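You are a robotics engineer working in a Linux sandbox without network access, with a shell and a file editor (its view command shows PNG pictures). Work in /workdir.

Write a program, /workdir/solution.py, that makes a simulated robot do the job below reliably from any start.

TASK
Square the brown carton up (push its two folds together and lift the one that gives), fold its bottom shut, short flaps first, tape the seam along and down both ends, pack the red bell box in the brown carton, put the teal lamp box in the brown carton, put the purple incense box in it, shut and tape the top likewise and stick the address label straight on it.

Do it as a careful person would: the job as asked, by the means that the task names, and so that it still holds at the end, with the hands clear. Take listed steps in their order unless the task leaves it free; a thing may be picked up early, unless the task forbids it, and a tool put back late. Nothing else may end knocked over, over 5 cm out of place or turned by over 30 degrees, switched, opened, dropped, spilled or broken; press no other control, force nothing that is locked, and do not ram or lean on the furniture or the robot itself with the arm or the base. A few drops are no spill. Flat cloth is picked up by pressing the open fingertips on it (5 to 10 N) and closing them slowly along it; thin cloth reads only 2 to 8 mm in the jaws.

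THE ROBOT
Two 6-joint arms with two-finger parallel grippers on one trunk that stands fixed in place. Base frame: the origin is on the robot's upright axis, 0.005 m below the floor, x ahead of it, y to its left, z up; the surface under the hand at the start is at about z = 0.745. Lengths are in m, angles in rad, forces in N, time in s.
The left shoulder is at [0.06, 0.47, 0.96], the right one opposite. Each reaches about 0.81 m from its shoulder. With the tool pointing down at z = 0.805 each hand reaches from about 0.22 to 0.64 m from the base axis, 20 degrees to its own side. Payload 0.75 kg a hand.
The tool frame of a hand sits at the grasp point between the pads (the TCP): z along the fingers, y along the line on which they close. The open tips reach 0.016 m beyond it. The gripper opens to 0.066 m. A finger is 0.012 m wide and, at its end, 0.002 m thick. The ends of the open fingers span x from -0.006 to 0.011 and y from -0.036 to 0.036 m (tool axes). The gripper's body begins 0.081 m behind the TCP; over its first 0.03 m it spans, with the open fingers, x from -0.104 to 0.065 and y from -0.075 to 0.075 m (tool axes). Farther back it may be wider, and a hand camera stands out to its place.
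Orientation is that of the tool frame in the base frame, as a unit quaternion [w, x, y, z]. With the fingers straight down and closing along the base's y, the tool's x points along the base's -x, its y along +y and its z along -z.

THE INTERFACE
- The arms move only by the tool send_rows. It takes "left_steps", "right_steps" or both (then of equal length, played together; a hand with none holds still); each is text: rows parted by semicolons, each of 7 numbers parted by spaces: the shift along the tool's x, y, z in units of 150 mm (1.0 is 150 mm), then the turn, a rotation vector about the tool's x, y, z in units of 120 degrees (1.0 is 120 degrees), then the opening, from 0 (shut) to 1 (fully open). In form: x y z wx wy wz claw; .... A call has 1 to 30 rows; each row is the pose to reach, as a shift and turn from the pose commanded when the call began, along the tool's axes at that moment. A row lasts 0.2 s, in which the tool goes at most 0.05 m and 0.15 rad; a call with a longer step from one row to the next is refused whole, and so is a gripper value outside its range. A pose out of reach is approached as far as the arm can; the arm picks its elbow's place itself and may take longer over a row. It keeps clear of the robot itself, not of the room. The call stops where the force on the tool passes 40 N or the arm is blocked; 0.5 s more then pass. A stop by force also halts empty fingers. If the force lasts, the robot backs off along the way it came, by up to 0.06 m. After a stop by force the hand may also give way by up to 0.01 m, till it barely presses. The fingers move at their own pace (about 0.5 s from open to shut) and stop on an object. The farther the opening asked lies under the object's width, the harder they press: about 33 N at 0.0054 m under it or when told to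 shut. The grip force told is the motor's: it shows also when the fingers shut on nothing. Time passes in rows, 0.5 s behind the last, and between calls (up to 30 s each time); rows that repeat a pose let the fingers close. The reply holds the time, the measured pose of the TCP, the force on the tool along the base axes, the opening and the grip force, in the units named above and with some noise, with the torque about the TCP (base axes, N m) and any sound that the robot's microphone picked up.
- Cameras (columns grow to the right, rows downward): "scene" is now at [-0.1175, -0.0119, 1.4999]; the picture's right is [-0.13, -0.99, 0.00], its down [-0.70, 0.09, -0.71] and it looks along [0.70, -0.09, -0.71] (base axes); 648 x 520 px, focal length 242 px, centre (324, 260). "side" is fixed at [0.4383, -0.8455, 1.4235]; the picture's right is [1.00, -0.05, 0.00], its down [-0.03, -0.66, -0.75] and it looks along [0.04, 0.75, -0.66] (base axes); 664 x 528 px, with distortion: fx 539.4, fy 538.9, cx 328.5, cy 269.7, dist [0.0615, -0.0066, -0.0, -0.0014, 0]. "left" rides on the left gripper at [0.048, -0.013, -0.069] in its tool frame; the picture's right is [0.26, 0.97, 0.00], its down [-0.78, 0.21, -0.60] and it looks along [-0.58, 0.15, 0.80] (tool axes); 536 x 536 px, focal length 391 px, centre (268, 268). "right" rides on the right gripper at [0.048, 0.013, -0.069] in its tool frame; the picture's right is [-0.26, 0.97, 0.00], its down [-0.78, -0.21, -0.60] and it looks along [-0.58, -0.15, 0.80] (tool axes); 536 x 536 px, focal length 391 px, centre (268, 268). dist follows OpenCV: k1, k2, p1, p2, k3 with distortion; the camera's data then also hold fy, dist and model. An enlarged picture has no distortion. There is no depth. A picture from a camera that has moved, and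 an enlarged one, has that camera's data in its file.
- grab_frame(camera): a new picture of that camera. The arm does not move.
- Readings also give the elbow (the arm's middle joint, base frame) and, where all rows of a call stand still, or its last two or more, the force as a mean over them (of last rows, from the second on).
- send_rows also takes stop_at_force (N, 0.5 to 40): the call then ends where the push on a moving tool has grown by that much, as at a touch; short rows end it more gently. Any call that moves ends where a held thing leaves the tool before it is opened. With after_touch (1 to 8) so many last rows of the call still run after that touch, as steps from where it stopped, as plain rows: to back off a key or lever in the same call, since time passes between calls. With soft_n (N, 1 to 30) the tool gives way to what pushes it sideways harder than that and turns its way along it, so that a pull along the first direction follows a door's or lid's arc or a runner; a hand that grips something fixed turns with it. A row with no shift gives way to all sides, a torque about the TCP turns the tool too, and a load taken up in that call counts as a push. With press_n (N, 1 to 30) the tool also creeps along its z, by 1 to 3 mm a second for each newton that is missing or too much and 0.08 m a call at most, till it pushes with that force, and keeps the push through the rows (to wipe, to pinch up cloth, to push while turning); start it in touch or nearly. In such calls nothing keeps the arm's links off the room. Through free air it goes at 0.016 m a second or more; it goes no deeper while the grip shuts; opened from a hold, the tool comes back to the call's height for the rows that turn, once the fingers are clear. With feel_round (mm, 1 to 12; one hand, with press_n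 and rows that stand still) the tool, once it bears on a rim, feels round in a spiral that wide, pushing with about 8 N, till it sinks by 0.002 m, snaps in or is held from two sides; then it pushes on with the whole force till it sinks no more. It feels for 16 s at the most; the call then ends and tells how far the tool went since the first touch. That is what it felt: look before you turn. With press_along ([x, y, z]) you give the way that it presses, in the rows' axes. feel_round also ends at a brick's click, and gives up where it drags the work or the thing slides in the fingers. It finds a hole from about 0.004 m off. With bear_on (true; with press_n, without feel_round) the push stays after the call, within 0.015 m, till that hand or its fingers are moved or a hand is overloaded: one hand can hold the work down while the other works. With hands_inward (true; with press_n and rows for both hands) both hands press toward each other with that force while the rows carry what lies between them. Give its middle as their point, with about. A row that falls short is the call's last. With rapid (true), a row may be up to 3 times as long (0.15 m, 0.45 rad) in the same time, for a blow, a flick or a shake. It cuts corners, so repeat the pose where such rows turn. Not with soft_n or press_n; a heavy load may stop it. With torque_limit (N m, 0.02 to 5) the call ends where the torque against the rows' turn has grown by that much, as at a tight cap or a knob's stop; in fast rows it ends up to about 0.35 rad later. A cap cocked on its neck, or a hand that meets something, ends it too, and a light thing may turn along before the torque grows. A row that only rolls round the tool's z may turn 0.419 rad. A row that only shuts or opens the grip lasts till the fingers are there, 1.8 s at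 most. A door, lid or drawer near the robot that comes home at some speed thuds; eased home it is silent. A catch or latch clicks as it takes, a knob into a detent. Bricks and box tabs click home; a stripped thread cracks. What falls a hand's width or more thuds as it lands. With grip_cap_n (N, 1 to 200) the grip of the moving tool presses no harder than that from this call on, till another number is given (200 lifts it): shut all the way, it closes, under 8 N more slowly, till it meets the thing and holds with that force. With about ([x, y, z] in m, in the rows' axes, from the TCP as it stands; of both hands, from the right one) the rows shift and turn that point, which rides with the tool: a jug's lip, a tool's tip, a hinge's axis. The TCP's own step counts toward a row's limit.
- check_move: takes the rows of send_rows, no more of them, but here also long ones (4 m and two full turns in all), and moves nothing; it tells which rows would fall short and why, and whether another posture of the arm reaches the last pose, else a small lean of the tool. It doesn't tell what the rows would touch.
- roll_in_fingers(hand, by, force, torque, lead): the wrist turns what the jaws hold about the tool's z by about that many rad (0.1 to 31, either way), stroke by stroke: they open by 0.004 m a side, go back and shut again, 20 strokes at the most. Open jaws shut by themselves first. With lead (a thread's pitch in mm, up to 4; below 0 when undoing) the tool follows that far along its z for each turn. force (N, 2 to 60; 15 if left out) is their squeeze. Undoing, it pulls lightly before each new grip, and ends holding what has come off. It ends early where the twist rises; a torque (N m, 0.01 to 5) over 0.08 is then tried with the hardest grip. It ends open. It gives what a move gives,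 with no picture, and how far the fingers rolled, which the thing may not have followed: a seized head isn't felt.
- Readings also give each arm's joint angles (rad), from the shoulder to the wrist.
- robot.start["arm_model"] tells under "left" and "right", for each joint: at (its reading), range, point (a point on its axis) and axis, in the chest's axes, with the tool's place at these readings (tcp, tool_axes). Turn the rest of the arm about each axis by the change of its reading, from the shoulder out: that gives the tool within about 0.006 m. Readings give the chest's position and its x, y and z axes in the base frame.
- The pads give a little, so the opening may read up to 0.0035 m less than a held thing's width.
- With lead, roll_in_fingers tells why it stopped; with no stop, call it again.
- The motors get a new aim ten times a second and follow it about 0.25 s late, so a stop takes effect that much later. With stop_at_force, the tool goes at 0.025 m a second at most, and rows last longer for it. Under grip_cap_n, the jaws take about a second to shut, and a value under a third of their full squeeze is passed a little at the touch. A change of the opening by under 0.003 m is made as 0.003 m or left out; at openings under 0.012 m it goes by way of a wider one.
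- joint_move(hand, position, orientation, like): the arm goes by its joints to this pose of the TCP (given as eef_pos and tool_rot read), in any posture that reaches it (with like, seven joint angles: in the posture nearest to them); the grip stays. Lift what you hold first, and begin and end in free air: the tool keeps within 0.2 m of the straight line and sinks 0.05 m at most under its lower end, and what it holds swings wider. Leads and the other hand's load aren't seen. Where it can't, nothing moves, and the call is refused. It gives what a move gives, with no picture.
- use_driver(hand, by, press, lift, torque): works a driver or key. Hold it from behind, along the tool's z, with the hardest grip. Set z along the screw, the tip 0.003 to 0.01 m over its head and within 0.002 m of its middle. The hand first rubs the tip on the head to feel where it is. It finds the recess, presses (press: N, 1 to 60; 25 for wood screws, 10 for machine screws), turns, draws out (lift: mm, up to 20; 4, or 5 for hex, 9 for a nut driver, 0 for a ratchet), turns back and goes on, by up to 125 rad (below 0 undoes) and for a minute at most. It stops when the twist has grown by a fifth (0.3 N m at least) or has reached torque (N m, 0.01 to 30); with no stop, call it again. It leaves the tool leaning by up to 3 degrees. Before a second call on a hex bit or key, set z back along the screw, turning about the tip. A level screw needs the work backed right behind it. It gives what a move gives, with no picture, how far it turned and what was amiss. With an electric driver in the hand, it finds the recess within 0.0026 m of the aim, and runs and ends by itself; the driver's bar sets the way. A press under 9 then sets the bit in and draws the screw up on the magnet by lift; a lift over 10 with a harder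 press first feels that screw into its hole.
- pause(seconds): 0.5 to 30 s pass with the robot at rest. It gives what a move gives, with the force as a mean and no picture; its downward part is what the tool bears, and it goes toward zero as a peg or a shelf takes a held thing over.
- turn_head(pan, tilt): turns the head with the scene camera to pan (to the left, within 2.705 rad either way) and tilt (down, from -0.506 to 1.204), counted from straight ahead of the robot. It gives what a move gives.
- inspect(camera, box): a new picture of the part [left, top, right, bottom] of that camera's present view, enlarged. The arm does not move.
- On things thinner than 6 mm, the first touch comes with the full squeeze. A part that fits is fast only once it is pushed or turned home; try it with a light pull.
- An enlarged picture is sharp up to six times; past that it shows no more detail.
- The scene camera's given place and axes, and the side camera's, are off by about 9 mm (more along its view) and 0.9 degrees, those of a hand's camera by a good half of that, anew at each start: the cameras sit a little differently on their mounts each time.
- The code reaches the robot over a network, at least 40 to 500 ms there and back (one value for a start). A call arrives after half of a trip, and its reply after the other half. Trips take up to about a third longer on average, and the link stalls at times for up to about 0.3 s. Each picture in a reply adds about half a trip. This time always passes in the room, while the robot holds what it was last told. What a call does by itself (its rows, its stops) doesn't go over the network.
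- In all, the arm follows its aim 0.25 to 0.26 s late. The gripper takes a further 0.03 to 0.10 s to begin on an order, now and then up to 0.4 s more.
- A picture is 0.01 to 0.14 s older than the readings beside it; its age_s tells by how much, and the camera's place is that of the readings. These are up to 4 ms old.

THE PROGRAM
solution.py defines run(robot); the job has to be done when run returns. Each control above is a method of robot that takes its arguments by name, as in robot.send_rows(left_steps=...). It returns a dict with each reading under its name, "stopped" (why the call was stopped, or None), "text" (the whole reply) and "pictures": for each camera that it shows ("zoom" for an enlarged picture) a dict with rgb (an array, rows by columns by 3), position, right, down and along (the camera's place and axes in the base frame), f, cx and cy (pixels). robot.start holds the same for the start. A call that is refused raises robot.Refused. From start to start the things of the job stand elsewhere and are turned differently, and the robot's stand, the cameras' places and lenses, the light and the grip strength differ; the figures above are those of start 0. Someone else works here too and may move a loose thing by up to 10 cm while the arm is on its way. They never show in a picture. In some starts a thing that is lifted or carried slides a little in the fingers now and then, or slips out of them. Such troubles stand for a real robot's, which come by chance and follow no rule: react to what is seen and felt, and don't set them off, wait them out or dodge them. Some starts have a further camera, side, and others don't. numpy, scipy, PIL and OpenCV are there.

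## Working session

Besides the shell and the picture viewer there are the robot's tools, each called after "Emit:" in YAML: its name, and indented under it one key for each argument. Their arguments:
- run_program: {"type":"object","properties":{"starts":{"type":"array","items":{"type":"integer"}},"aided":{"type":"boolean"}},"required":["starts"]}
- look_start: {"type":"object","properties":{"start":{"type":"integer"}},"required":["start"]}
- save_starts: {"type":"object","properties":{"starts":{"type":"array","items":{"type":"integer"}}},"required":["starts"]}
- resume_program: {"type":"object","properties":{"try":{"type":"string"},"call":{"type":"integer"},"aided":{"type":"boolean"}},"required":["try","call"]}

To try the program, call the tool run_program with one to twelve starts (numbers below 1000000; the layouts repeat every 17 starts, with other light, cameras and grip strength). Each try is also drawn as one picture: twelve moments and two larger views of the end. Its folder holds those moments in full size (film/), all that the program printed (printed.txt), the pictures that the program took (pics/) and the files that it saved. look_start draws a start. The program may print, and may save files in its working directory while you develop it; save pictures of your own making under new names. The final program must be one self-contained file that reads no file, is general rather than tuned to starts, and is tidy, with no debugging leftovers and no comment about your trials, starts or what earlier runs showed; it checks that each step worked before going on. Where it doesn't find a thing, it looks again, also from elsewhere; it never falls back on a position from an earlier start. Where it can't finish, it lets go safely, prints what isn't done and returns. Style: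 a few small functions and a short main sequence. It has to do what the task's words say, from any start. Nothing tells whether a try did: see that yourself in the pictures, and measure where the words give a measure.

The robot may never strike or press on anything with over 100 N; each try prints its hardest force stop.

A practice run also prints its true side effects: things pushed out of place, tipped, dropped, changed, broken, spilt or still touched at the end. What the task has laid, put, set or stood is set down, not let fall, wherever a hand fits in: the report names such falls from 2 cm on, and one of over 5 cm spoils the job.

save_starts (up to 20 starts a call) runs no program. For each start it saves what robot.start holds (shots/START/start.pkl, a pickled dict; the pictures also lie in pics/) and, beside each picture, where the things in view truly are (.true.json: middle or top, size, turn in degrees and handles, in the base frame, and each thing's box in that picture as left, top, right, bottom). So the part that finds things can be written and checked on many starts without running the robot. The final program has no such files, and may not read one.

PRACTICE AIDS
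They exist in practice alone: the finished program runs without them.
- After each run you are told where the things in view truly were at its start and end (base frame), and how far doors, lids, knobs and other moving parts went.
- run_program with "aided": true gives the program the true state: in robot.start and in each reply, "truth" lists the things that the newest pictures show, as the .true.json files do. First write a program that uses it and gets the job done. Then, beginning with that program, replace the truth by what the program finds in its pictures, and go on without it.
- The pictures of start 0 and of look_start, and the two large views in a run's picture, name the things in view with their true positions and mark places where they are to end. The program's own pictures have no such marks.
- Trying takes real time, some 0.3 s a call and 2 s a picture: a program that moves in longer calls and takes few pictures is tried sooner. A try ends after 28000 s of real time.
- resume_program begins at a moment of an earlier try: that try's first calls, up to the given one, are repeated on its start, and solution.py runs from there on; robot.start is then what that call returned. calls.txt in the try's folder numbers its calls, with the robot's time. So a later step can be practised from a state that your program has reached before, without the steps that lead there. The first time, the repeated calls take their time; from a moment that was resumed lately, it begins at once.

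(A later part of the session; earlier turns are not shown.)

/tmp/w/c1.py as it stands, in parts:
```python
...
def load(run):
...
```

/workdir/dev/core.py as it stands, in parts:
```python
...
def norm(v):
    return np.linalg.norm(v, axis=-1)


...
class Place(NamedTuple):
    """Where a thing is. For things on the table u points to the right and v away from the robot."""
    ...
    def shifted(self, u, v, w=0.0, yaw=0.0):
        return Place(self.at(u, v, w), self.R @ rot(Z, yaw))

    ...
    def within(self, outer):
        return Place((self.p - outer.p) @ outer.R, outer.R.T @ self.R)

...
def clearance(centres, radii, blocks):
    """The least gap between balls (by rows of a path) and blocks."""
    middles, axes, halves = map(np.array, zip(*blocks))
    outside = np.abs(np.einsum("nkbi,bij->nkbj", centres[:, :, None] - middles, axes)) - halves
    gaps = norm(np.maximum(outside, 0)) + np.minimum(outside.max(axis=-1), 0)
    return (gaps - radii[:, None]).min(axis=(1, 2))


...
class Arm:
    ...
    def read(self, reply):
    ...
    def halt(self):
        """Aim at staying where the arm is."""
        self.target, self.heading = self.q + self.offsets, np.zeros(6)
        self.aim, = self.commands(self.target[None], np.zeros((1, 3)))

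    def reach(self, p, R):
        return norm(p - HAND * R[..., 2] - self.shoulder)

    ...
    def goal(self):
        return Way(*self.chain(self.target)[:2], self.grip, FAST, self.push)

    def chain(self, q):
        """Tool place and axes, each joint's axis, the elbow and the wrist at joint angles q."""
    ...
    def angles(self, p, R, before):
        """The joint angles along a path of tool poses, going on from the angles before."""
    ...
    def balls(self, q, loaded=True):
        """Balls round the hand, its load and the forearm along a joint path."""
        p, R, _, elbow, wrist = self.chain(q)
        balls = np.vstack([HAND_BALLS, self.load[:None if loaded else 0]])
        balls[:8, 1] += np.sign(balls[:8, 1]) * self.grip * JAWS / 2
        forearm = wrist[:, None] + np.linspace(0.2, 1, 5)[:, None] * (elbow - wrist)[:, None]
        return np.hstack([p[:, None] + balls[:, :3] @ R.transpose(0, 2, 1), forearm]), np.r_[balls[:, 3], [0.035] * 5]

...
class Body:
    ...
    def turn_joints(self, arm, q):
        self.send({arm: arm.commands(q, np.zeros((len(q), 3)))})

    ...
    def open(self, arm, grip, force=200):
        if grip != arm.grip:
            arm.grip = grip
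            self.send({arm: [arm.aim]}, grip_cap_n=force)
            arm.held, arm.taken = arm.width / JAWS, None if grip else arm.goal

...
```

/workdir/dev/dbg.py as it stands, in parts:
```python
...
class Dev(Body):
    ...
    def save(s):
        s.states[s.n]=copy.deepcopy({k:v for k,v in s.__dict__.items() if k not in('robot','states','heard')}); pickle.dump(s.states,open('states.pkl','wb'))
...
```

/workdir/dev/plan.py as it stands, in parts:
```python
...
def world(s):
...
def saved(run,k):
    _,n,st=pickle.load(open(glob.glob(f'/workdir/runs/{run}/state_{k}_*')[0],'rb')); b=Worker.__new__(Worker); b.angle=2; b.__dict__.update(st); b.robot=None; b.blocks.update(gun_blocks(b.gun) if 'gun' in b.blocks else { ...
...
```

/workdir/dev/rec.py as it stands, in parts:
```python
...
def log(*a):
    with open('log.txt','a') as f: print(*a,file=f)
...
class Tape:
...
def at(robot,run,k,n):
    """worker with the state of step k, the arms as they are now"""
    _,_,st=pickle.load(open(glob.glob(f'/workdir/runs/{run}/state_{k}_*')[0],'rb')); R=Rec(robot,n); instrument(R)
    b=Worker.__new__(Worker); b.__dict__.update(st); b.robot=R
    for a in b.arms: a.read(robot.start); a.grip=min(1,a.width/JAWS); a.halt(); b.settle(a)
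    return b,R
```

```bash
cd /workdir && cat dev/plan.py | head -30; cat > /tmp/w/ff.py <<'E'
import sys; sys.path.insert(0,'/workdir/dev')
from plan import *
D=[]
for RUN in sorted(glob.glob('/workdir/runs/09[679]_*')):
    RUN=RUN.split('/')[-1]; T=Tape(RUN).all
    arms={n:Arm(n,T[0][2]) for n in('left','right')}
    for i,(name,kw,r) in enumerate(T):
        if name=='joint_move' and not r['stopped']:
            a=arms[kw['hand']]; a.read(r); w,x,y,z=kw['orientation']
            ask=a.angles(np.array([kw['position']]),Rotation.from_quat([x,y,z,w]).as_matrix()[None],a.q)[0]
            if abs(a.q[4])>.3 and np.abs(ask-a.q).max()<.08:
                D.append((RUN,i,a.name,a.q.copy(),ask,a.force,np.array(r[a.name+'_ft_torque']),a.width,r[a.name+'_grip_force']))
pickle.dump(D,open('/tmp/w/ff.pkl','wb')); print(len(D))
E
OMP_NUM_THREADS=1 python3 /tmp/w/ff.py
```

```text
"""Offline rehearsal on the 17 layouts (practice only)."""
import sys,time,traceback,json,glob; sys.path.insert(0,'/workdir/dev')
from rec import *
def truth(s):
    T={}
    for f in glob.glob(f'/workdir/shots/{s}/pics/*.true.json'):
        d=json.load(open(f)); d=d if isinstance(d,list) else d.get('things',d)
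        for t in d: T[t['name']]=t
    return T
def world(s):
    T=truth(s); o=T.get('red bell box') or T['teal lamp box']; R=rot(Z,o['yaw'])
    B=Place(np.array(o['centre'])-R@[-0.05 if 'red' in o['name'] else 0.05,0.044,o['size'][2]/2+0.012],R)
    b=Worker.__new__(Worker); Body.__init__(b,type('R',(),dict(start=pickle.load(open(f'/workdir/shots/{s}/start.pkl','rb'))))); b.robot=None
    c=T['brown carton']; b.mat=Place(np.r_[c['centre'][:2],B.p[2]],rot(Z,c['yaw'])); b.board=B; b.lower=OPEN; b.angle=2; g=T.get('red tape gun')
    b.gun=Place(np.ravel(g['handles']),rot(Z,g['yaw'])) if g else B.shifted(b.mat.within(B).p[0]+.445,-.12,.041,90)
    b.blocks.update(table=B.block((-0.5, -0.2, -0.5), (1, 0.6, -0.011)), board=board_shape(B)[0],feeder=B.block((-0.06, -0.155, 0), (0.06, -0.011, 0.087)),beyond=B.block((0.1, 0.36, 0), (0.7, 0.6, 0.35)),**gun_blocks(b.gun))
    for it,c in zip(ITEMS,[(-.05,.044),(.05,.044),(0,.129)]): b.blocks[it],=item_shape(it,B.shifted(*c,BOARD),it.size[2])
    b.seen=bool(g); return b
def saved(run,k):
    _,n,st=pickle.load(open(glob.glob(f'/workdir/runs/{run}/state_{k}_*')[0],'rb')); b=Worker.__new__(Worker); b.angle=2; b.__dict__.update(st); b.robot=None; b.blocks.update(gun_blocks(b.gun) if 'gun' in b.blocks else {}); return b
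REC={}
def allow(s,arm,p,R,q):
    tag=where()+arm.name[0]
    r=norm(p-HAND*R[...,2]-arm.shoulder); m=q-arm.offsets; j=np.minimum(m-LOWEST,HIGHEST-m).min(0)
    d={'far':(FARTHEST-.01*arm.weight-r.max())/(1+.5*arm.weight),'near':r.min()-NEAREST,f'q{j.argmin()}':0.1*j.min()-0.003,'jerk':0.1*(0.9-np.abs(np.diff(q,axis=0,prepend=q[:1])).max())}
    bl=arm.balls(q)
    for n,b in s.blocks.items(): d[n if type(n) is str else n.name[:4]]=clearance(bl[0][:,4:],bl[1][4:],[b]).min()
    o=s.other(arm); c,rr=o.balls(o.target[None])
    d['arm']=(norm(bl[0][:,4:,None]-c[0])-bl[1][4:,None]-rr).min()
    for k,v in d.items():
1455
```

```bash
cd /workdir && cat > /tmp/w/ff2.py <<'E'
import sys; sys.path.insert(0,'/workdir/dev')
from plan import *
D=[d for d in pickle.load(open('/tmp/w/ff.pkl','rb')) if not(d[8]>5 and d[7]>.01)]
b=world(0)
def parts(d):
    a=getattr(b,d[2]); q=d[3]; p,R,axes,el,wr=a.chain(q); jo=np.array([a.shoulder,a.shoulder,el,wr,wr,wr])
    Jv=np.cross(axes,p-jo); lev=[s-jo for s in(el,wr,wr+.1*R[:,2])]+[-0.1*R[None,:,0]]
    sag=sum(sh*np.cross(l,axes)[...,2] for sh,l in zip(SAG.T,lev))
    return Jv,axes,d[4]-q+sag+BIAS
P=[parts(d) for d in D]; F=np.array([d[5] for d in D]); Tq=np.array([d[6] for d in D]); print(len(D),F.std(0),Tq.std(0))
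def test(name,Af,Y=F):
    M=np.vstack([Af(Jv,ax)*e for Jv,ax,e in P]); k=np.linalg.lstsq(M,Y.ravel(),rcond=None)[0]; r=Y.ravel()-M@k
    print(f'{name:22}',k.round(),r.std().round(2),np.median(abs(r)).round(2))
for L in(1,.5,.3,.2,.1,.05,.02):
  for lam in(1e-4,.02,.05,.1):
    def A(Jv,ax):
        Jt=np.hstack([Jv,L*ax]); return (np.linalg.solve(Jt.T@Jt+lam**2*np.eye(6),Jt.T))[:3]
    test(f'L{L} lam{lam}',A)
test('pinv',lambda Jv,ax:np.linalg.pinv(Jv))
test('torque exact',lambda Jv,ax:np.linalg.inv(np.hstack([Jv,ax]))[3:],Tq)
E
OMP_NUM_THREADS=1 python3 /tmp/w/ff2.py
```

```text
1365 [8.0237 7.7177 4.4458] [0.1507 0.2095 0.1342]
L1 lam0.0001           [ -57. -100. -123.   -0.   45.   13.] 3.22 1.88
L1 lam0.02             [ -66. -103. -132.    0.   45.   14.] 3.17 1.85
L1 lam0.05             [ -83. -115. -169.    4.   41.   17.] 3.06 1.81
L1 lam0.1              [-102. -140. -270.   13.   27.   20.] 3.18 1.83
L0.5 lam0.0001         [ -57. -100. -123.   -0.   45.   13.] 3.22 1.88
L0.5 lam0.02           [ -67. -103. -133.    0.   44.   15.] 3.17 1.85
L0.5 lam0.05           [ -84. -116. -173.    4.   38.   20.] 3.06 1.8
L0.5 lam0.1            [-104. -141. -280.   12.   13.   29.] 3.19 1.83
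L0.3 lam0.0001         [ -57. -100. -123.   -0.   45.   13.] 3.22 1.88
L0.3 lam0.02           [ -68. -104. -135.    1.   43.   16.] 3.16 1.85
L0.3 lam0.05           [ -86. -118. -182.    6.   30.   25.] 3.06 1.79
L0.3 lam0.1            [-105. -144. -299.    0.  -25.   45.] 3.22 1.85
L0.2 lam0.0001         [ -57. -100. -123.   -0.   45.   13.] 3.22 1.88
L0.2 lam0.02           [ -71. -105. -138.    1.   41.   19.] 3.14 1.85
L0.2 lam0.05           [ -87. -121. -196.    5.   10.   34.] 3.07 1.78
L0.2 lam0.1            [-106. -147. -333.  -42. -105.   63.] 3.25 1.85
L0.1 lam0.0001         [ -57. -100. -123.   -0.   45.   13.] 3.22 1.88
L0.1 lam0.02           [ -77. -110. -155.    3.   25.   29.] 3.1 1.82
L0.1 lam0.05           [ -86. -129. -257.  -39. -107.   59.] 3.12 1.81
L0.1 lam0.1            [-136. -146. -446. -152. -254.   74.] 3.33 1.89
L0.05 lam0.0001        [ -57. -100. -123.   -0.   45.   13.] 3.22 1.88
L0.05 lam0.02          [ -78. -120. -204.  -15.  -53.   51.] 3.08 1.81
L0.05 lam0.05          [-116. -130. -379. -136. -232.   64.] 3.26 1.87
L0.05 lam0.1           [-163. -140. -519. -192. -234.  159.] 3.52 2.02
L0.02 lam0.0001        [ -57. -100. -123.   -0.   45.   13.] 3.22 1.88
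L0.02 lam0.02          [-109. -125. -359. -131. -224.   61.] 3.25 1.87
L0.02 lam0.05          [-148. -124. -459. -179. -196.  196.] 3.58 2.04
L0.02 lam0.1           [-173. -137. -541. -205. -209.  952.] 3.64 2.09
pinv                   [-143. -116. -449. -197. -166.   -0.] 3.71 2.11
torque exact           [  2.  -3.   3.  -0. -25.  -0.] 0.13 0.07
```

```bash
cd /workdir && cat > solution.py <<'E'
import sys; sys.path.insert(0,'/workdir/dev')
from rec import *
def run(robot):
    b,R=at(robot,'099_start41',5,256); arm=b.right; arm.grip=0; b.heard=[]
    def step(d,n):
        b.turn_joints(arm,np.linspace(arm.target,arm.target+d,n+1)[1:])
        log(R.n,arm.q.round(3),arm.force,b.heard,R.parts()[:40])
    try:
        step([0,0,-.02,0,0,0],2)
        for i in range(10): step([0,-.04,-.001,0,0,0],4)
    except Failed as e: log('FAILED',e)
E
```

```text
(no output)
```

Emit:
resume_program:
  try: "099_start41"
  call: 256
  aided: true

```text
start 41: the program ran to its end; ended at 858 s after 34 calls; force stops 19, the hardest at 40 N; side effects: order gun is still touched; picture: runs/100_start41/film.png
truly, at the start (base frame, m): brown carton middle [0.397, -0.072, 0.734], turned -80.0 degrees; red bell box middle [0.46, 0.238, 0.782], turned -81.0 degrees; brown carton inside top [0.353, -0.08, 0.821], turned -80.0 degrees; teal lamp box middle [0.476, 0.139, 0.774], turned -81.0 degrees; purple incense box middle [0.552, 0.202, 0.762], turned -81.0 degrees; address label middle [0.33, 0.166, 0.819], turned -81.0 degrees; brown carton left bottom flap middle [0.302, -0.054, 0.741], turned to 0.0 degrees (shut 90.0, open 0.0); brown carton front bottom flap middle [0.305, -0.089, 0.734], turned to 0.0 degrees (shut 90.0, open 0.0); brown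 carton left wall middle [0.391, -0.038, 0.741], turned to 2.0 degrees (shut 90.0, open 0.0); label feeder middle [0.355, 0.17, 0.782], turned -81.0 degrees; brown carton back bottom flap middle [0.336, -0.256, 0.744], turned to 0.0 degrees (shut 90.0, open 0.0); brown carton back wall middle [0.428, -0.239, 0.744], turned to 178.0 degrees (shut 90.0, open 0.0); brown carton left top flap middle [0.479, -0.021, 0.741], turned to 0.0 degrees (shut 90.0, open 0.0); brown carton front top flap middle [0.49, -0.055, 0.734], turned to 0.0 degrees (shut 90.0, open 0.0); brown carton right bottom flap middle [0.346, -0.29, 0.737], turned to -0.0 degrees (shut 90.0, open 0.0); brown carton right wall middle [0.435, -0.274, 0.737], turned to 2.0 degrees (shut 90.0, open 0.0)
truly, at the end (base frame, m): brown carton middle [0.3, -0.154, 0.869], turned -67.0 degrees; red bell box middle [0.46, 0.238, 0.782], turned -81.0 degrees; brown carton inside top [0.38, -0.12, 0.913], turned -67.0 degrees; teal lamp box middle [0.476, 0.139, 0.774], turned -81.0 degrees; purple incense box middle [0.552, 0.202, 0.762], turned -81.0 degrees; address label middle [0.33, 0.166, 0.819], turned -81.0 degrees; red tape gun middle [0.266, 0.109, 0.995], turned -63.0 degrees; brown carton left wall middle [0.333, -0.009, 0.869], turned to 88.9 degrees (shut 90.0, open 0.0); brown carton left bottom flap middle [0.349, -0.049, 0.916], turned to 90.0 degrees (shut 90.0, open 0.0); label feeder middle [0.355, 0.17, 0.782], turned -81.0 degrees; brown carton left top flap middle [0.333, -0.009, 0.779], turned to 0.0 degrees (shut 90.0, open 0.0); order board middle [0.423, 0.181, 0.738], turned -81.0 degrees; brown carton front bottom flap middle [0.34, -0.137, 0.919], turned to 90.2 degrees (shut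 90.0, open 0.0); brown carton back bottom flap middle [0.421, -0.106, 0.919], turned to 90.3 degrees (shut 90.0, open 0.0); brown carton back wall middle [0.461, -0.089, 0.869], turned to 91.1 degrees (shut 90.0, open 0.0); brown carton front top flap middle [0.301, -0.154, 0.775], turned to 0.5 degrees (shut 90.0, open 0.0)
truly, parts that move: brown carton left bottom flap turns from 90 (shut) to 0 (open) degrees: 0 at the start, 0 to 106.7 on the way, 90 at the end; brown carton front bottom flap turns from 90 (shut) to 0 (open) degrees: 0 at the start, -0.6 to 90.3 on the way, 90.2 at the end; brown carton left wall turns from 90 (shut) to 0 (open) degrees: 2 at the start, 2 to 135 on the way, 88.9 at the end; brown carton back bottom flap turns from 90 (shut) to 0 (open) degrees: 0 at the start, -1.9 to 90.3 on the way, 90.3 at the end; brown carton back wall turns from 90 (shut) to 0 (open) degrees: 178 at the start, 45 to 178 on the way, 91.1 at the end; brown carton left top flap turns from 90 (shut) to 0 (open) degrees: 0 at the start, 0 to 0 on the way, 0 at the end; brown carton front top flap turns from 90 (shut) to 0 (open) degrees: 0 at the start, -0.8 to 1 on the way, 0.5 at the end; brown carton right bottom flap turns from 90 (shut) to 0 (open) degrees: -0 at the start, -0 to 151.9 on the way, 92.4 at the end
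```

```bash
cd /workdir; sed -E 's/the force on the tool passed.*//' runs/100_start41/log.txt | cut -c1-200; python3 - <<'E'
import sys; sys.path.insert(0,'/workdir/dev')
from plan import *
for n,k,r in Tape('100_start41').all:
    if r.get('stopped'): print(r['text'][:1500]); break
E
```

```text
259 [ 1.535  0.915  1.16   0.988 -1.23  -2.14 ] [-1.  -5.3 -8.2] [] [0.3, -0.154, 0.869] y-67.0 t90 bbf=90 f
260 [ 1.535  0.912  1.159  0.988 -1.229 -2.131] [ -0.3  19.5 -21.8] [] [0.3, -0.154, 0.869] y-67.0 t90 bbf=90 f
[261] : stopped in row 4 (right hand): 
[263] : stopped (right hand): 
263 [ 1.535  0.911  1.155  0.994 -1.228 -2.112] [-0.5 -6.1 -0.8] [] [0.3, -0.154, 0.869] y-67.0 t90 bbf=90 f
[264] : stopped in row 5 (right hand): 
[266] : stopped (right hand): 
[267] : stopped in row 3 (right hand): 
[269] : stopped (right hand): 
269 [ 1.538  0.907  1.153  0.995 -1.233 -2.103] [ 0.  -3.7 -0.3] [] [0.3, -0.154, 0.869] y-67.0 t90 bbf=90 f
[270] : stopped in row 4 (right hand): 
[272] : stopped (right hand): 
[273] : stopped in row 4 (right hand): 
[275] : stopped (right hand): 
[276] : stopped in row 4 (right hand): 
[278] : stopped (right hand): 
278 [ 1.54   0.902  1.158  1.001 -1.232 -2.1  ] [ 0.   1.5 -1.2] [] [0.3, -0.154, 0.869] y-67.0 t90 bbf=90 f
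[279] : stopped in row 4 (right hand): 
[281] : stopped (right hand): 
[282] : stopped in row 4 (right hand): 
[284] : stopped (right hand): 
[285] : stopped in row 4 (right hand): 
[287] : stopped (right hand): 
[288] : stopped in row 4 (right hand): 
FAILED a hand was stopped on its way
time_s: 825.4
left_eef_pos: [0.4576, 0.3959, 1.1504]
left_tool_rot: [0.288, 0.117, 0.951, -0.007]
left_wrist_force: [0.2, 0.4, 0.8]
left_ft_torque: [-0.04, -0.1, -0.04]
left_width: 0.0
left_grip_force: 20.6
left_joint angles: [0.197, -0.199, 0.0, 1.599, -0.031, 1.159, -0.044]
left_elbow: [0.059, 0.4699, 1.2661]
right_eef_pos: [0.2403, 0.1699, 1.0126]
right_tool_rot: [0.76, -0.466, 0.368, -0.264]
right_wrist_force: [-0.2, 1.0, -1.5]
right_ft_torque: [0.31, -0.01, 0.1]
right_width: 0.023
right_grip_force: 29.3
right_joint angles: [1.534, 0.913, 0.0, 1.154, 0.99, -1.227, -2.115]
right_elbow: [0.07, -0.1961, 1.096]
right joints allow a turn about the tool's z of: [5.061, -0.873]
chest position: [0.0001, 0.0001, 0.9601]
chest axes: [[1.0, 0.0, 0.0], [0.0, 1.0, 0.0], [0.0, 0.0, 1.0]]
head pan, tilt: [-0.201, 0.899]
stops so far: 1, the hardest at 40 N
stopped in row 4 (right hand): the force on the tool passed its limit at 40 N (the readings are from after the stop); the commanded pose is now the measured one
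```

```bash
cd /workdir && ls runs/100_start41/film | head -30; python3 -c "
from PIL import Image
im=Image.open('runs/100_start41/film.png'); print(im.size); w,h=im.size; im.crop((0,int(h*.58),w,h)).save('pics/m.png')"
```

```text
00_0s.png
01_26s.png
02_67s.png
03_134s.png
04_193s.png
05_232s.png
06_304s.png
07_359s.png
08_462s.png
09_590s.png
10_692s.png
11_858s.png
(1280, 1000)
```

View /workdir/pics/m.png

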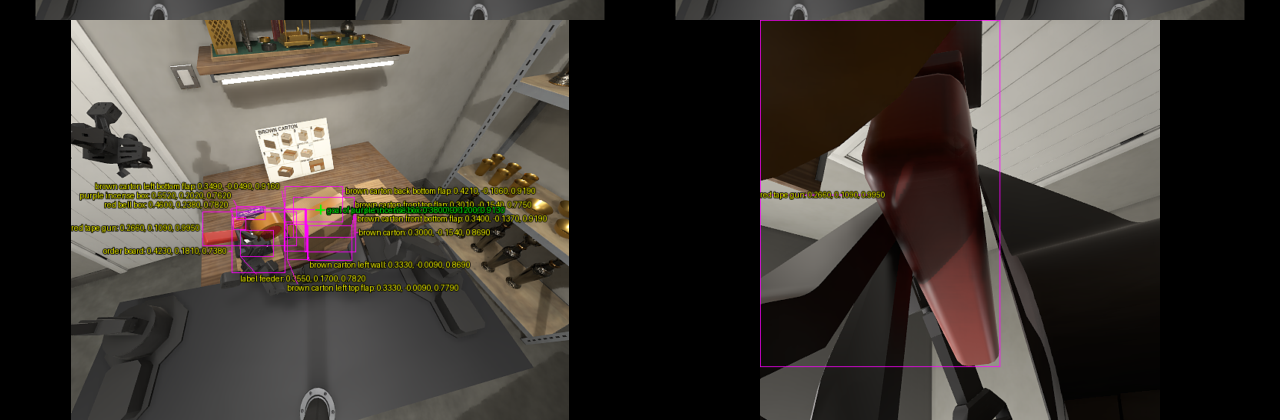

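```bash
cd /workdir && cat > /tmp/w/ff3.py <<'E'
import sys; sys.path.insert(0,'/workdir/dev')
from plan import *
out={}
for RUN in sorted(glob.glob('/workdir/runs/09[679]_*')):
    RUN=RUN.split('/')[-1]; T=Tape(RUN).all
    arms={n:Arm(n,T[0][2]) for n in('left','right')}; D=[]
    for i,(name,kw,r) in enumerate(T):
        if 'left_eef_pos' in r:
            for a in arms.values():
                q0=a.q.copy(); a.read(r); p,R,axes,el,wr=a.chain(a.q)
                ts,te=[np.cross(wr-j,a.force)@axes[1] for j in(a.shoulder,el)]
                rad=np.cross(axes[1],Z); gun=r[a.name+'_grip_force']>15 and .017<a.width<.03 and a.side<0
                D.append([i,a.side,*(a.q-q0)[1:3],ts,te,*[(x-a.shoulder)@rad for x in(el,wr,p)],gun,bool(r.get('stopped')),*a.q[1:3],norm(a.force)])
    out[RUN]=np.array(D)
pickle.dump(out,open('/tmp/w/ff3.pkl','wb'))
E
OMP_NUM_THREADS=1 python3 /tmp/w/ff3.py; cat > /tmp/w/ff4.py <<'E'
import pickle,numpy as np
np.set_printoptions(precision=2,suppress=True,linewidth=200)
for k,D in pickle.load(open('/tmp/w/ff3.pkl','rb')).items():
    s=''
    for side in(-1,1):
        U=D[(D[:,1]==side)&(D[:,2]<-.02)&(D[:,10]==0)]
        for lo,hi in((.3,.4),(.4,.48),(.48,.6)):
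            V=U[(U[:,7]>lo)&(U[:,7]<hi)]; s+=f' {np.percentile(V[:,4],90):5.1f}' if len(V) else '     -'
        s+=f' max{U[:,4].max():5.1f} |'
    G=D[(D[:,9]==1)&(D[:,7]>.48)]
    print(k,s,'gun ts',G[:,4].min().round(1) if len(G) else '',G[:,4].max().round(1) if len(G) else '','te',G[:,5].min().round(1) if len(G) else '',G[:,5].max().round(1) if len(G) else '','q2',G[:,11].max().round(2) if len(G) else '','r',G[:,7].max().round(3) if len(G) else '','stops',int(G[:,10].sum()))
E
python3 /tmp/w/ff4.py
```

```text
096_start35    2.9   2.7   3.7 max  3.9 |   3.1   4.7   3.7 max  6.2 | gun ts   te   q2  r  stops 0
096_start37    2.9   2.7   3.4 max  3.5 |   2.8   3.8   3.9 max  3.9 | gun ts   te   q2  r  stops 0
096_start39    2.7   5.2   4.5 max  5.6 |   3.0   4.1   3.7 max  4.5 | gun ts -1.2 6.2 te -1.1 3.2 q2 0.94 r 0.559 stops 0
096_start40    5.1   5.1   3.5 max  6.4 |   3.1   3.7   4.3 max  5.5 | gun ts -0.6 6.7 te -1.0 3.1 q2 0.95 r 0.522 stops 0
096_start45    4.0   4.7   3.1 max  5.0 |   3.1   3.4   3.6 max  4.1 | gun ts -2.4 3.3 te -2.8 3.5 q2 0.72 r 0.495 stops 0
096_start46    4.4   3.4   3.3 max  5.1 |   3.1   3.8   4.5 max  6.6 | gun ts   te   q2  r  stops 0
097_start35    3.6   3.9   6.0 max  6.0 |   3.2   4.0   4.0 max  4.6 | gun ts -0.6 6.4 te -1.0 3.4 q2 1.07 r 0.555 stops 2
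097_start37    3.2   3.3   3.2 max  4.6 |   3.1   3.5   4.0 max  4.3 | gun ts   te   q2  r  stops 0
097_start41    3.2   5.1   5.6 max  6.1 |   2.7   3.8   3.4 max  4.1 | gun ts -0.6 7.3 te -0.8 3.0 q2 0.97 r 0.566 stops 6
097_start42    3.8   5.4   5.3 max  6.2 |   3.1   3.5   4.6 max  5.6 | gun ts -0.5 6.8 te -0.8 3.0 q2 0.91 r 0.554 stops 2
097_start43    3.3   4.9   3.6 max  5.9 |   2.8   3.7   4.2 max  4.9 | gun ts -0.7 6.8 te -1.1 3.1 q2 0.93 r 0.551 stops 4
097_start44    4.4   4.6   3.4 max  5.3 |   3.0   3.3   3.6 max  3.8 | gun ts -0.3 0.3 te 2.2 3.0 q2 0.72 r 0.491 stops 0
097_start45    2.8   2.9   3.0 max  4.3 |   2.9   3.5   3.8 max  4.3 | gun ts   te   q2  r  stops 0
099_start37    4.0   3.7   3.5 max  4.7 |   2.8   3.5   3.7 max  4.4 | gun ts -1.0 6.0 te -1.3 3.2 q2 0.99 r 0.532 stops 7
099_start41    3.2   3.3   2.9 max  4.9 |   3.0   4.0   3.9 max  4.1 | gun ts -0.7 6.3 te -1.1 3.0 q2 0.92 r 0.538 stops 7
099_start42    3.1   3.5   3.2 max  5.0 |   2.4   3.3   4.5 max  4.9 | gun ts -0.4 5.4 te -0.5 3.2 q2 0.93 r 0.541 stops 7
099_start45    2.9   3.6   2.8 max  4.5 |   3.1   3.5   3.7 max  3.7 | gun ts -0.2 6.0 te -0.9 3.4 q2 0.77 r 0.52 stops 0
099_start47    2.9   2.9     - max  4.4 |   2.3   3.3   3.6 max  5.2 | gun ts   te   q2  r  stops 0
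099_start48    2.9   3.3   3.1 max  4.5 |   2.8   3.4   4.1 max  4.5 | gun ts -0.7 6.0 te -1.0 3.5 q2 0.92 r 0.539 stops 7
099_start49    3.5   3.0   3.3 max  4.7 |   2.8   3.3   4.2 max  5.1 | gun ts -0.2 5.5 te -1.1 3.5 q2 0.78 r 0.522 stops 0
099_start50    3.6   3.3     - max  4.0 |   2.6     -   3.9 max  4.6 | gun ts   te   q2  r  stops 0
```

```bash
cd /workdir && python3 - <<'E'
import sys; sys.path.insert(0,'/workdir/dev')
from plan import *
b=saved('099_start41',5); a=b.right
for i,(n,k,r) in enumerate(Tape('100_start41').all[:8],256):
    a.read(r); g=[t for t in r.get('truth') or [] if 'gun' in t['name']]
    print(i,n,r['time_s'],r['right_eef_pos'],a.q.round(3),r['right_wrist_force'],r['right_ft_torque'],g and (g[0]['centre'],g[0]['handles']),k.get('position') and np.round(k['position'],3))
    if n=='send_rows': print('    ',[ (a.told.R@np.array(x.split()[:3],float)*150).round().tolist() for x in k['right_steps'].split(';')])
print(a.chain(a.q)[3:])
E
python3 -c "
from PIL import Image
im=Image.open('/workdir/runs/100_start41/film/11_858s.png'); print(im.size); w,h=im.size; im.crop((int(w*.2),int(h*.35),int(w*.75),int(h*.8))).resize((1000,656),Image.LANCZOS).point(lambda x:255*(x/255)**.6).save('/workdir/pics/m.png')"
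```

```text
256 start 819.5 [0.2396, 0.1682, 1.0018] [ 1.535  0.915  1.18   0.984 -1.228 -2.155] [-0.8, -18.8, 1.1] [0.49, -0.06, -0.11] ([0.266, 0.11, 0.986], [[0.229, 0.193, 1.013]]) None
257 joint_move 820.4 [0.2396, 0.1682, 1.0018] [ 1.535  0.915  1.18   0.984 -1.228 -2.155] [-0.2, -18.8, 0.4] [0.51, -0.1, -0.13] ([0.266, 0.11, 0.986], [[0.229, 0.193, 1.013]]) [0.456 0.396 1.159]
258 joint_move 821.3 [0.24, 0.168, 1.002] [ 1.535  0.914  1.179  0.987 -1.228 -2.143] [0.1, -4.4, -6.0] [0.29, 0.0, 0.09] ([0.267, 0.11, 0.986], [[0.229, 0.192, 1.014]]) [0.238 0.167 1.038]
259 send_rows 822.5 [0.2402, 0.1695, 1.0087] [ 1.535  0.915  1.16   0.988 -1.23  -2.14 ] [-1.0, -5.3, -8.2] [0.41, -0.08, -0.13] ([0.267, 0.112, 0.991], [[0.229, 0.194, 1.021]]) None
     [[0.0, 1.0, 3.0], [0.0, 1.0, 7.0], [0.0, 2.0, 11.0]]
260 send_rows 824.0 [0.2402, 0.1695, 1.0112] [ 1.535  0.912  1.159  0.988 -1.229 -2.131] [-0.3, 19.5, -21.8] [0.5, 0.11, -0.3] ([0.267, 0.112, 0.993], [[0.229, 0.193, 1.024]]) None
     [[1.0, -2.0, 22.0], [1.0, -3.0, 29.0], [1.0, -4.0, 35.0], [1.0, -5.0, 42.0]]
261 send_rows 825.4 [0.2403, 0.1699, 1.0126] [ 1.535  0.911  1.156  0.989 -1.227 -2.113] [-0.2, 1.0, -1.5] [0.31, -0.01, 0.1] ([0.267, 0.113, 0.993], [[0.229, 0.193, 1.026]]) None
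     [[0.0, -1.0, 7.0], [0.0, -1.0, 13.0], [1.0, -2.0, 19.0], [1.0, -3.0, 26.0]]
262 joint_move 826.3 [0.2403, 0.1699, 1.0126] [ 1.535  0.91   1.156  0.99  -1.226 -2.112] [0.2, 0.4, -1.1] [0.23, 0.02, 0.06] ([0.267, 0.113, 0.993], [[0.229, 0.193, 1.026]]) [0.456 0.396 1.159]
263 joint_move 827.7 [0.2408, 0.1695, 1.0122] [ 1.535  0.911  1.155  0.994 -1.228 -2.112] [-0.5, -6.1, -0.8] [0.28, -0.01, 0.07] ([0.267, 0.112, 0.992], [[0.23, 0.193, 1.026]]) [0.238 0.156 1.116]
(array([ 0.072 , -0.1966,  1.0966]), array([0.0815, 0.0672, 0.9541]))
(640, 400)
```

View /workdir/pics/m.png

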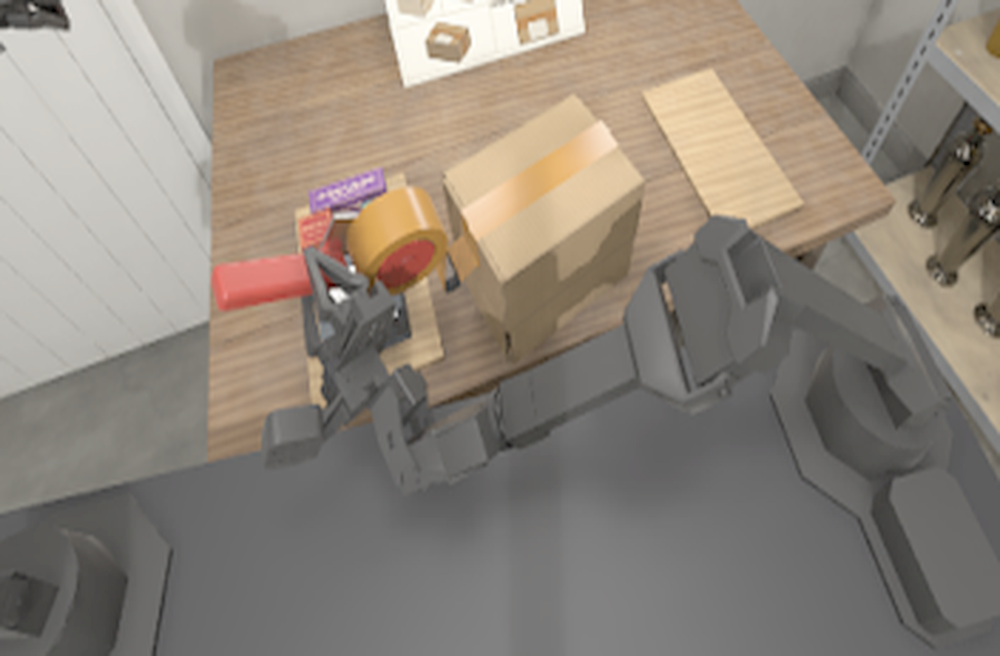

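```bash
cd /workdir && cat > solution.py <<'E'
import sys; sys.path.insert(0,'/workdir/dev')
from rec import *
def run(robot):
    b,R=at(robot,'099_start41',5,256); arm=b.right; arm.grip=0; b.heard=[]; q0=arm.target.copy()
    def step(d,n,show=True):
        q=arm.q.copy(); b.turn_joints(arm,np.linspace(arm.target,arm.target+d,n+1)[1:])
        p,_,axes,el,wr=arm.chain(arm.q); t=[round(np.cross(wr-j,arm.force)@axes[1],1) for j in(arm.shoulder,el)]
        if show: log(R.n,arm.q[1:3].round(3),arm.force,*t,b.heard[-1:])
        return arm.q-q,t
    def ramp(j):
        o=[]
        for i in range(12):
            d,t=step(-np.eye(6)[j]*(.01 if j==1 else .004),1,False); o.append(f'{t[j-1]}({1000*d[j]:.0f})')
            if d[j]<-(.025 if j==1 else .01) or norm(arm.force)>36: break
        log('ramp',j,arm.q[1:3].round(2),*o,round(norm(arm.force)))
    try:
        ramp(2)
        step([0,-.3,-.08,0,0,0],6)
        step([0,-.2,-.02,0,0,0],4)
        for q2,q3 in((.5,1.16),(.5,1.5),(.7,1.4),(.7,1.16)):
            step([0,0,q3-arm.target[2],0,0,0],10,False); step([0,q2-arm.target[1],0,0,0,0],10,False); ramp(2); ramp(1); step([0,.01,0,0,0,0],1,False)
    except Failed as e: log('FAILED',e)
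E
```

```text
(no output)
```

Emit:
resume_program:
  try: "099_start41"
  call: 256
  aided: true

```text
start 41: the program ran to its end; ended at 838 s after 18 calls; force stops 7, the hardest at 40 N; side effects: order gun is still touched; picture: runs/101_start41/film.png
truly, at the start (base frame, m): brown carton middle [0.397, -0.072, 0.734], turned -80.0 degrees; red bell box middle [0.46, 0.238, 0.782], turned -81.0 degrees; brown carton inside top [0.353, -0.08, 0.821], turned -80.0 degrees; teal lamp box middle [0.476, 0.139, 0.774], turned -81.0 degrees; purple incense box middle [0.552, 0.202, 0.762], turned -81.0 degrees; address label middle [0.33, 0.166, 0.819], turned -81.0 degrees; brown carton left bottom flap middle [0.302, -0.054, 0.741], turned to 0.0 degrees (shut 90.0, open 0.0); brown carton front bottom flap middle [0.305, -0.089, 0.734], turned to 0.0 degrees (shut 90.0, open 0.0); brown carton left wall middle [0.391, -0.038, 0.741], turned to 2.0 degrees (shut 90.0, open 0.0); label feeder middle [0.355, 0.17, 0.782], turned -81.0 degrees; brown carton back bottom flap middle [0.336, -0.256, 0.744], turned to 0.0 degrees (shut 90.0, open 0.0); brown carton back wall middle [0.428, -0.239, 0.744], turned to 178.0 degrees (shut 90.0, open 0.0); brown carton left top flap middle [0.479, -0.021, 0.741], turned to 0.0 degrees (shut 90.0, open 0.0); brown carton front top flap middle [0.49, -0.055, 0.734], turned to 0.0 degrees (shut 90.0, open 0.0); brown carton right bottom flap middle [0.346, -0.29, 0.737], turned to -0.0 degrees (shut 90.0, open 0.0); brown carton right wall middle [0.435, -0.274, 0.737], turned to 2.0 degrees (shut 90.0, open 0.0)
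truly, at the end (base frame, m): brown carton middle [0.3, -0.154, 0.869], turned -67.0 degrees; red bell box middle [0.46, 0.238, 0.782], turned -81.0 degrees; brown carton inside top [0.38, -0.12, 0.913], turned -67.0 degrees; teal lamp box middle [0.476, 0.139, 0.774], turned -81.0 degrees; purple incense box middle [0.552, 0.202, 0.762], turned -81.0 degrees; address label middle [0.33, 0.166, 0.819], turned -81.0 degrees; red tape gun middle [0.267, 0.102, 0.972], turned -64.0 degrees; brown carton left wall middle [0.333, -0.009, 0.869], turned to 88.9 degrees (shut 90.0, open 0.0); label feeder middle [0.355, 0.17, 0.782], turned -81.0 degrees; brown carton left bottom flap middle [0.349, -0.049, 0.916], turned to 90.0 degrees (shut 90.0, open 0.0); brown carton left top flap middle [0.333, -0.009, 0.779], turned to 0.0 degrees (shut 90.0, open 0.0); order board middle [0.423, 0.181, 0.738], turned -81.0 degrees; brown carton front bottom flap middle [0.34, -0.137, 0.919], turned to 90.2 degrees (shut 90.0, open 0.0); brown carton back bottom flap middle [0.421, -0.106, 0.919], turned to 90.3 degrees (shut 90.0, open 0.0); brown carton back wall middle [0.461, -0.089, 0.869], turned to 91.1 degrees (shut 90.0, open 0.0); brown carton front top flap middle [0.301, -0.154, 0.775], turned to 0.5 degrees (shut 90.0, open 0.0)
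truly, parts that move: brown carton left bottom flap turns from 90 (shut) to 0 (open) degrees: 0 at the start, 0 to 90 on the way, 90 at the end; brown carton front bottom flap turns from 90 (shut) to 0 (open) degrees: 0 at the start, 0 to 90.2 on the way, 90.2 at the end; brown carton left wall turns from 90 (shut) to 0 (open) degrees: 2 at the start, 2 to 88.9 on the way, 88.9 at the end; brown carton back bottom flap turns from 90 (shut) to 0 (open) degrees: 0 at the start, 0 to 90.3 on the way, 90.3 at the end; brown carton back wall turns from 90 (shut) to 0 (open) degrees: 178 at the start, 91.1 to 178 on the way, 91.1 at the end; brown carton left top flap turns from 90 (shut) to 0 (open) degrees: 0 at the start, 0 to 0 on the way, 0 at the end; brown carton front top flap turns from 90 (shut) to 0 (open) degrees: 0 at the start, 0 to 0.5 on the way, 0.5 at the end; brown carton right bottom flap turns from 90 (shut) to 0 (open) degrees: -0 at the start, -0 to -0 on the way, -0 at the end
```

```bash
cd /workdir; sed -E 's/the force on the tool passed.*//' runs/101_start41/log.txt | cut -c1-200
```

```text
ramp 2 [0.92 1.16] 2.9(-5) 2.4(-0) 2.7(0) 2.8(-14) 10
[263] : stopped in row 5 (right hand): 
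[265] : stopped (right hand): 
[266] : stopped in row 3 (right hand): 
[268] : stopped (right hand): 
[269] : stopped in row 3 (right hand): 
[271] : stopped (right hand): 
[272] : stopped in row 4 (right hand): 
FAILED a hand was stopped on its way
```

```bash
cd /workdir && ls -d runs/098*; python3 - <<'E'
import sys; sys.path.insert(0,'/workdir/dev')
from plan import *
b=saved('099_start41',5); a=b.right
for RUN in glob.glob('runs/098*'):
  for i,(n,k,r) in enumerate(Tape(RUN[5:]).all[:40]):
    a.read(r); p,_,axes,el,wr=a.chain(a.q); print(i,n[:4],a.q[1:3].round(3),round(a.reach(*a.pose),3),*[round(np.cross(wr-j,a.force)@axes[1],1) for j in(a.shoulder,el)],bool(r.get('stopped')))
print('lifts with gun at far reach')
for k,D in pickle.load(open('/tmp/w/ff3.pkl','rb')).items():
    G=D[(D[:,9]==1)&(D[:,7]>.485)&((D[:,2]<-.008)|(D[:,4]>6.5))]
    print(k,*[f'{g[0]:.0f}:r{g[7]:.3f}/{g[8]:.2f},d{g[2]:.2f},t{g[4]:.1f}' for g in G[:7]]) if len(G) else 0
E
```

```text
runs/098_start45
0 star [0.218 2.058] 0.361 -1.3 2.2 False
1 join [0.218 2.058] 0.361 -1.1 2.2 False
2 join [0.219 2.058] 0.361 1.0 0.7 FalseTraceback (most recent call last):
  File "<stdin>", line 6, in <module>
  File "/workdir/dev/core.py", line 168, in read
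    w, x, y, z = reply[self.name + "_tool_rot"]
                 ~~~~~^^^^^^^^^^^^^^^^^^^^^^^^^
KeyError: 'right_tool_rot'
```

```bash
cd /workdir && python3 - <<'E'
import sys; sys.path.insert(0,'/workdir/dev')
from plan import *
b=saved('099_start41',5); a=b.right
print('lifts with gun at far reach')
for k,D in pickle.load(open('/tmp/w/ff3.pkl','rb')).items():
    G=D[(D[:,9]==1)&(D[:,7]>.485)&((D[:,2]<-.008)|(D[:,4]>6.5))]
    print(k,*[f'{g[0]:.0f}:r{g[7]:.3f}/{g[8]:.2f},d{g[2]:.2f},t{g[4]:.1f}' for g in G[:7]]) if len(G) else 0
D=pickle.load(open('/tmp/w/ff3.pkl','rb'))
for k in('097_start41','097_start35'):
  G=D[k]; G=G[(G[:,1]==-1)]; s=G[(G[:,10]==1)&(G[:,9]==1)&(G[:,7]>.45),0]
  for g in G[np.abs(G[:,0][:,None]-s).min(1)<=1]: print(k[-2:],g[[0,11,12,7,4,5,10]].round(3))
E
```

```text
lifts with gun at far reach
096_start39 251:r0.510/0.61,d-0.35,t5.2
096_start40 308:r0.509/0.65,d0.00,t6.7
097_start35 247:r0.501/0.62,d-0.31,t5.8 486:r0.508/0.64,d-0.24,t6.0
097_start41 255:r0.550/0.67,d-0.00,t6.7 256:r0.549/0.67,d-0.00,t7.3 272:r0.486/0.60,d-0.35,t6.1
097_start42 244:r0.528/0.64,d-0.00,t6.8 259:r0.496/0.60,d-0.32,t6.2
097_start43 252:r0.540/0.67,d-0.00,t6.8 253:r0.538/0.67,d-0.01,t6.7 254:r0.536/0.67,d-0.01,t6.3 263:r0.537/0.66,d-0.01,t1.2
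099_start48 250:r0.523/0.64,d-0.01,t6.0
41 [262.      0.965   0.921   0.566  -0.56    2.271   0.   ]
41 [263.      0.965   0.967   0.561   0.634   2.256   1.   ]
41 [264.      0.965   0.967   0.561   0.363   2.045   0.   ]
41 [265.      0.964   0.994   0.558   0.527   1.469   1.   ]
41 [266.      0.964   1.064   0.55    0.919   0.911   1.   ]
41 [267.      0.964   1.064   0.55    0.539   0.789   0.   ]
41 [268.      0.964   1.077   0.548   0.948   1.607   1.   ]
41 [269.      0.963   1.125   0.541   1.413   1.273   1.   ]
41 [270.      0.963   1.124   0.541   1.321   1.584   0.   ]
41 [271.      0.963   1.146   0.538   2.593   2.688   1.   ]
41 [272.      0.618   1.45    0.486   6.078   0.182   0.   ]
35 [482.      1.071   1.008   0.554  -0.43    2.497   0.   ]
35 [483.      1.071   1.05    0.548   0.997   1.429   1.   ]
35 [484.      1.072   1.05    0.548   0.939   1.602   0.   ]
35 [485.      1.069   1.067   0.545   0.308   0.614   1.   ]
35 [486.      0.83    1.348   0.508   6.034  -0.522   0.   ]
```

```bash
cd /workdir && cat > /tmp/w/to.py <<'E'
import sys; sys.path.insert(0,'/workdir/dev')
from plan import *
def load(a,q):
    p,R,ax,el,wr=a.chain(q); rad=np.cross(ax[1],Z); x=lambda s:(s-a.shoulder)@rad
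    return 8.3*x(el)+4.5*x(wr)+7.3*x(wr+.11*R[:,2])+4*x((Place(p,R)@a.gun).at(.1,.017))
def case(RUN,k,n):
    b=saved(RUN,k); r=Tape(RUN).all[n][2]
    for a in b.arms: a.read(r); a.halt()
    return b
CASES=[('099_start41',5,256),('099_start42',5,260),('099_start48',5,256),('099_start37',11,488),('099_start49',5,248),('097_start41',5,261),('097_start35',11,481)]
if __name__=='__main__':
  for c in CASES:
    b=case(*c); a=b.right; q0=a.target; wr=a.chain(q0)[4]; print(c,q0.round(2),'wrist',wr.round(3),f'load {load(a,q0):.2f}')
    for tilt,yaw,d in[(20,0,0),(40,0,0),(40,-20,0),(40,-30,0),(40,-20,.1),(60,0,0),(60,-10,.1)]:
        R=rot(Z,yaw)@rot(b.top.u,tilt)@a.goal.R; q=a.angles((wr+HAND*R[:,2])[None],R[None],q0)[0]+[0,0,d,0,0,0]
        bl=a.balls(q[None]); ro=(Place(*a.chain(q)[:2])@a.gun).shifted(*ROLLER).within(b.top).p
        print('   ',tilt,yaw,d,q[3:].round(2),f'{load(a,q):.2f} work {clearance(*bl,b.work)[0]*1000:.0f} blocks {clearance(*bl,list(b.blocks.values()))[0]*1000:.0f}',(ro*1000).round())
E
OMP_NUM_THREADS=1 python3 /tmp/w/to.py
```

```text
('099_start41', 5, 256) [ 1.53  0.91  1.18  0.99 -1.22 -2.11] wrist [0.085 0.063 0.945] load 11.36
    20 0 0 [ 0.71 -1.44 -2.11] 11.27 work 50 blocks 72 [-149.   -2.   52.]
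    40 0 0 [ 0.44 -1.64 -2.17] 11.11 work 107 blocks 72 [-149.  -23.  120.]
    40 -20 0 [ 0.58 -1.79 -2.43] 10.81 work 98 blocks 72 [-95. -80. 120.]
    40 -30 0 [ 0.63 -1.88 -2.56] 10.66 work 102 blocks 72 [ -77. -115.  120.]
    40 -20 0.1 [ 0.58 -1.79 -2.43] 10.68 work 83 blocks 46 [-90. -83. 107.]
    60 0 0 [ 0.15 -1.82 -2.28] 10.91 work 153 blocks 71 [-149.  -67.  177.]
    60 -10 0.1 [ 0.19 -1.85 -2.43] 10.74 work 135 blocks 46 [-127.  -93.  161.]
('099_start42', 5, 260) [ 1.46  0.93  1.16  0.99 -1.18 -2.21] wrist [0.121 0.065 0.946] load 11.47
    20 0 0 [ 0.71 -1.39 -2.21] 11.38 work 62 blocks 73 [-149.   -0.   68.]
    40 0 0 [ 0.43 -1.59 -2.27] 11.23 work 119 blocks 73 [-149.  -26.  135.]
    40 -20 0 [ 0.58 -1.74 -2.54] 10.93 work 111 blocks 73 [-97. -83. 135.]
    40 -30 0 [ 0.64 -1.83 -2.66] 10.78 work 115 blocks 73 [ -79. -117.  135.]
    40 -20 0.1 [ 0.58 -1.74 -2.54] 10.81 work 96 blocks 47 [-93. -85. 121.]
    60 0 0 [ 0.14 -1.77 -2.38] 11.03 work 149 blocks 73 [-149.  -74.  188.]
    60 -10 0.1 [ 0.19 -1.79 -2.53] 10.87 work 141 blocks 47 [-129.  -99.  172.]
('099_start48', 5, 256) [ 1.47  0.92  1.16  1.   -1.23 -2.07] wrist [0.122 0.063 0.948] load 11.39
    20 0 0 [ 0.72 -1.44 -2.07] 11.30 work 39 blocks 75 [-146.   -1.   42.]
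    40 0 0 [ 0.44 -1.64 -2.12] 11.15 work 98 blocks 75 [-146.  -20.  112.]
    40 -20 0 [ 0.58 -1.79 -2.39] 10.85 work 90 blocks 75 [-90. -76. 112.]
    40 -30 0 [ 0.63 -1.88 -2.52] 10.69 work 94 blocks 75 [ -69. -110.  112.]
    40 -20 0.1 [ 0.58 -1.79 -2.39] 10.73 work 74 blocks 49 [-84. -78.  98.]
    60 0 0 [ 0.14 -1.82 -2.23] 10.95 work 148 blocks 75 [-146.  -62.  171.]
    60 -10 0.1 [ 0.19 -1.84 -2.39] 10.79 work 127 blocks 49 [-122.  -87.  154.]
('099_start37', 11, 488) [ 1.4   0.99  1.22  0.98 -1.06 -1.91] wrist [0.149 0.049 0.897] load 11.52
    20 0 0 [ 0.73 -1.31 -1.91] 11.46 work 43 blocks 24 [-146.   24.   46.]
    40 0 0 [ 0.49 -1.55 -1.96] 11.31 work 107 blocks 24 [-146.   16.  120.]
    40 -20 0 [ 0.69 -1.7  -2.19] 10.96 work 101 blocks 24 [-82. -37. 120.]
    40 -30 0 [ 0.77 -1.8  -2.3 ] 10.77 work 101 blocks 24 [-58. -71. 120.]
    40 -20 0.1 [ 0.69 -1.7  -2.19] 10.77 work 84 blocks 1 [-71. -43. 105.]
    60 0 0 [ 0.23 -1.77 -2.07] 11.10 work 149 blocks 24 [-146.  -18.  188.]
    60 -10 0.1 [ 0.31 -1.81 -2.21] 10.84 work 136 blocks 1 [-112.  -43.  169.]
('099_start49', 5, 248) [ 1.44  0.78  1.29  1.2  -1.08 -2.2 ] wrist [0.127 0.043 0.989] load 10.94
    20 0 0 [ 0.9  -1.29 -2.14] 10.89 work 45 blocks 116 [-143.    9.   50.]
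    40 0 0 [ 0.62 -1.49 -2.15] 10.77 work 107 blocks 116 [-143.    3.  120.]
    40 -20 0 [ 0.79 -1.69 -2.39] 10.38 work 101 blocks 116 [-84. -56. 120.]
    40 -30 0 [ 0.85 -1.81 -2.49] 10.18 work 101 blocks 116 [-63. -93. 120.]
    40 -20 0.1 [ 0.79 -1.69 -2.39] 10.24 work 86 blocks 90 [-75. -60. 107.]
    60 0 0 [ 0.34 -1.69 -2.22] 10.59 work 158 blocks 116 [-143.  -27.  184.]
    60 -10 0.1 [ 0.4  -1.75 -2.37] 10.36 work 142 blocks 90 [-113.  -55.  167.]
('097_start41', 5, 261) [ 1.51  0.96  0.92  1.28 -1.02 -2.39] wrist [0.094 0.095 0.988] load 11.95
    20 0 0 [ 0.94 -1.17 -2.29] 11.90 work 52 blocks 109 [-148.   11.   54.]
    40 0 0 [ 0.63 -1.35 -2.26] 11.77 work 113 blocks 109 [-148.    4.  124.]
    40 -20 0 [ 0.77 -1.56 -2.51] 11.39 work 105 blocks 109 [-89. -55. 124.]
    40 -30 0 [ 0.81 -1.68 -2.63] 11.19 work 105 blocks 109 [-68. -91. 124.]
    40 -20 0.1 [ 0.77 -1.56 -2.51] 11.33 work 87 blocks 87 [-84. -57. 108.]
    60 0 0 [ 0.33 -1.52 -2.28] 11.59 work 155 blocks 109 [-148.  -27.  188.]
    60 -10 0.1 [ 0.38 -1.58 -2.44] 11.45 work 144 blocks 87 [-122.  -53.  169.]
('097_start35', 11, 481) [ 1.43  1.07  1.01  1.11 -0.97 -2.29] wrist [0.138 0.077 0.907] load 12.03
    20 0 0 [ 0.82 -1.19 -2.23] 11.97 work 71 blocks 33 [-149.   16.   78.]
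    40 0 0 [ 0.55 -1.41 -2.25] 11.83 work 133 blocks 33 [-149.    1.  148.]
    40 -20 0 [ 0.74 -1.59 -2.49] 11.47 work 125 blocks 33 [-92. -57. 148.]
    40 -30 0 [ 0.82 -1.7  -2.6 ] 11.28 work 125 blocks 33 [-72. -93. 148.]
    40 -20 0.1 [ 0.74 -1.59 -2.49] 11.33 work 108 blocks 8 [-85. -61. 133.]
    60 0 0 [ 0.28 -1.61 -2.32] 11.63 work 164 blocks 33 [-149.  -38.  208.]
    60 -10 0.1 [ 0.36 -1.66 -2.47] 11.41 work 152 blocks 8 [-123.  -64.  190.]
```

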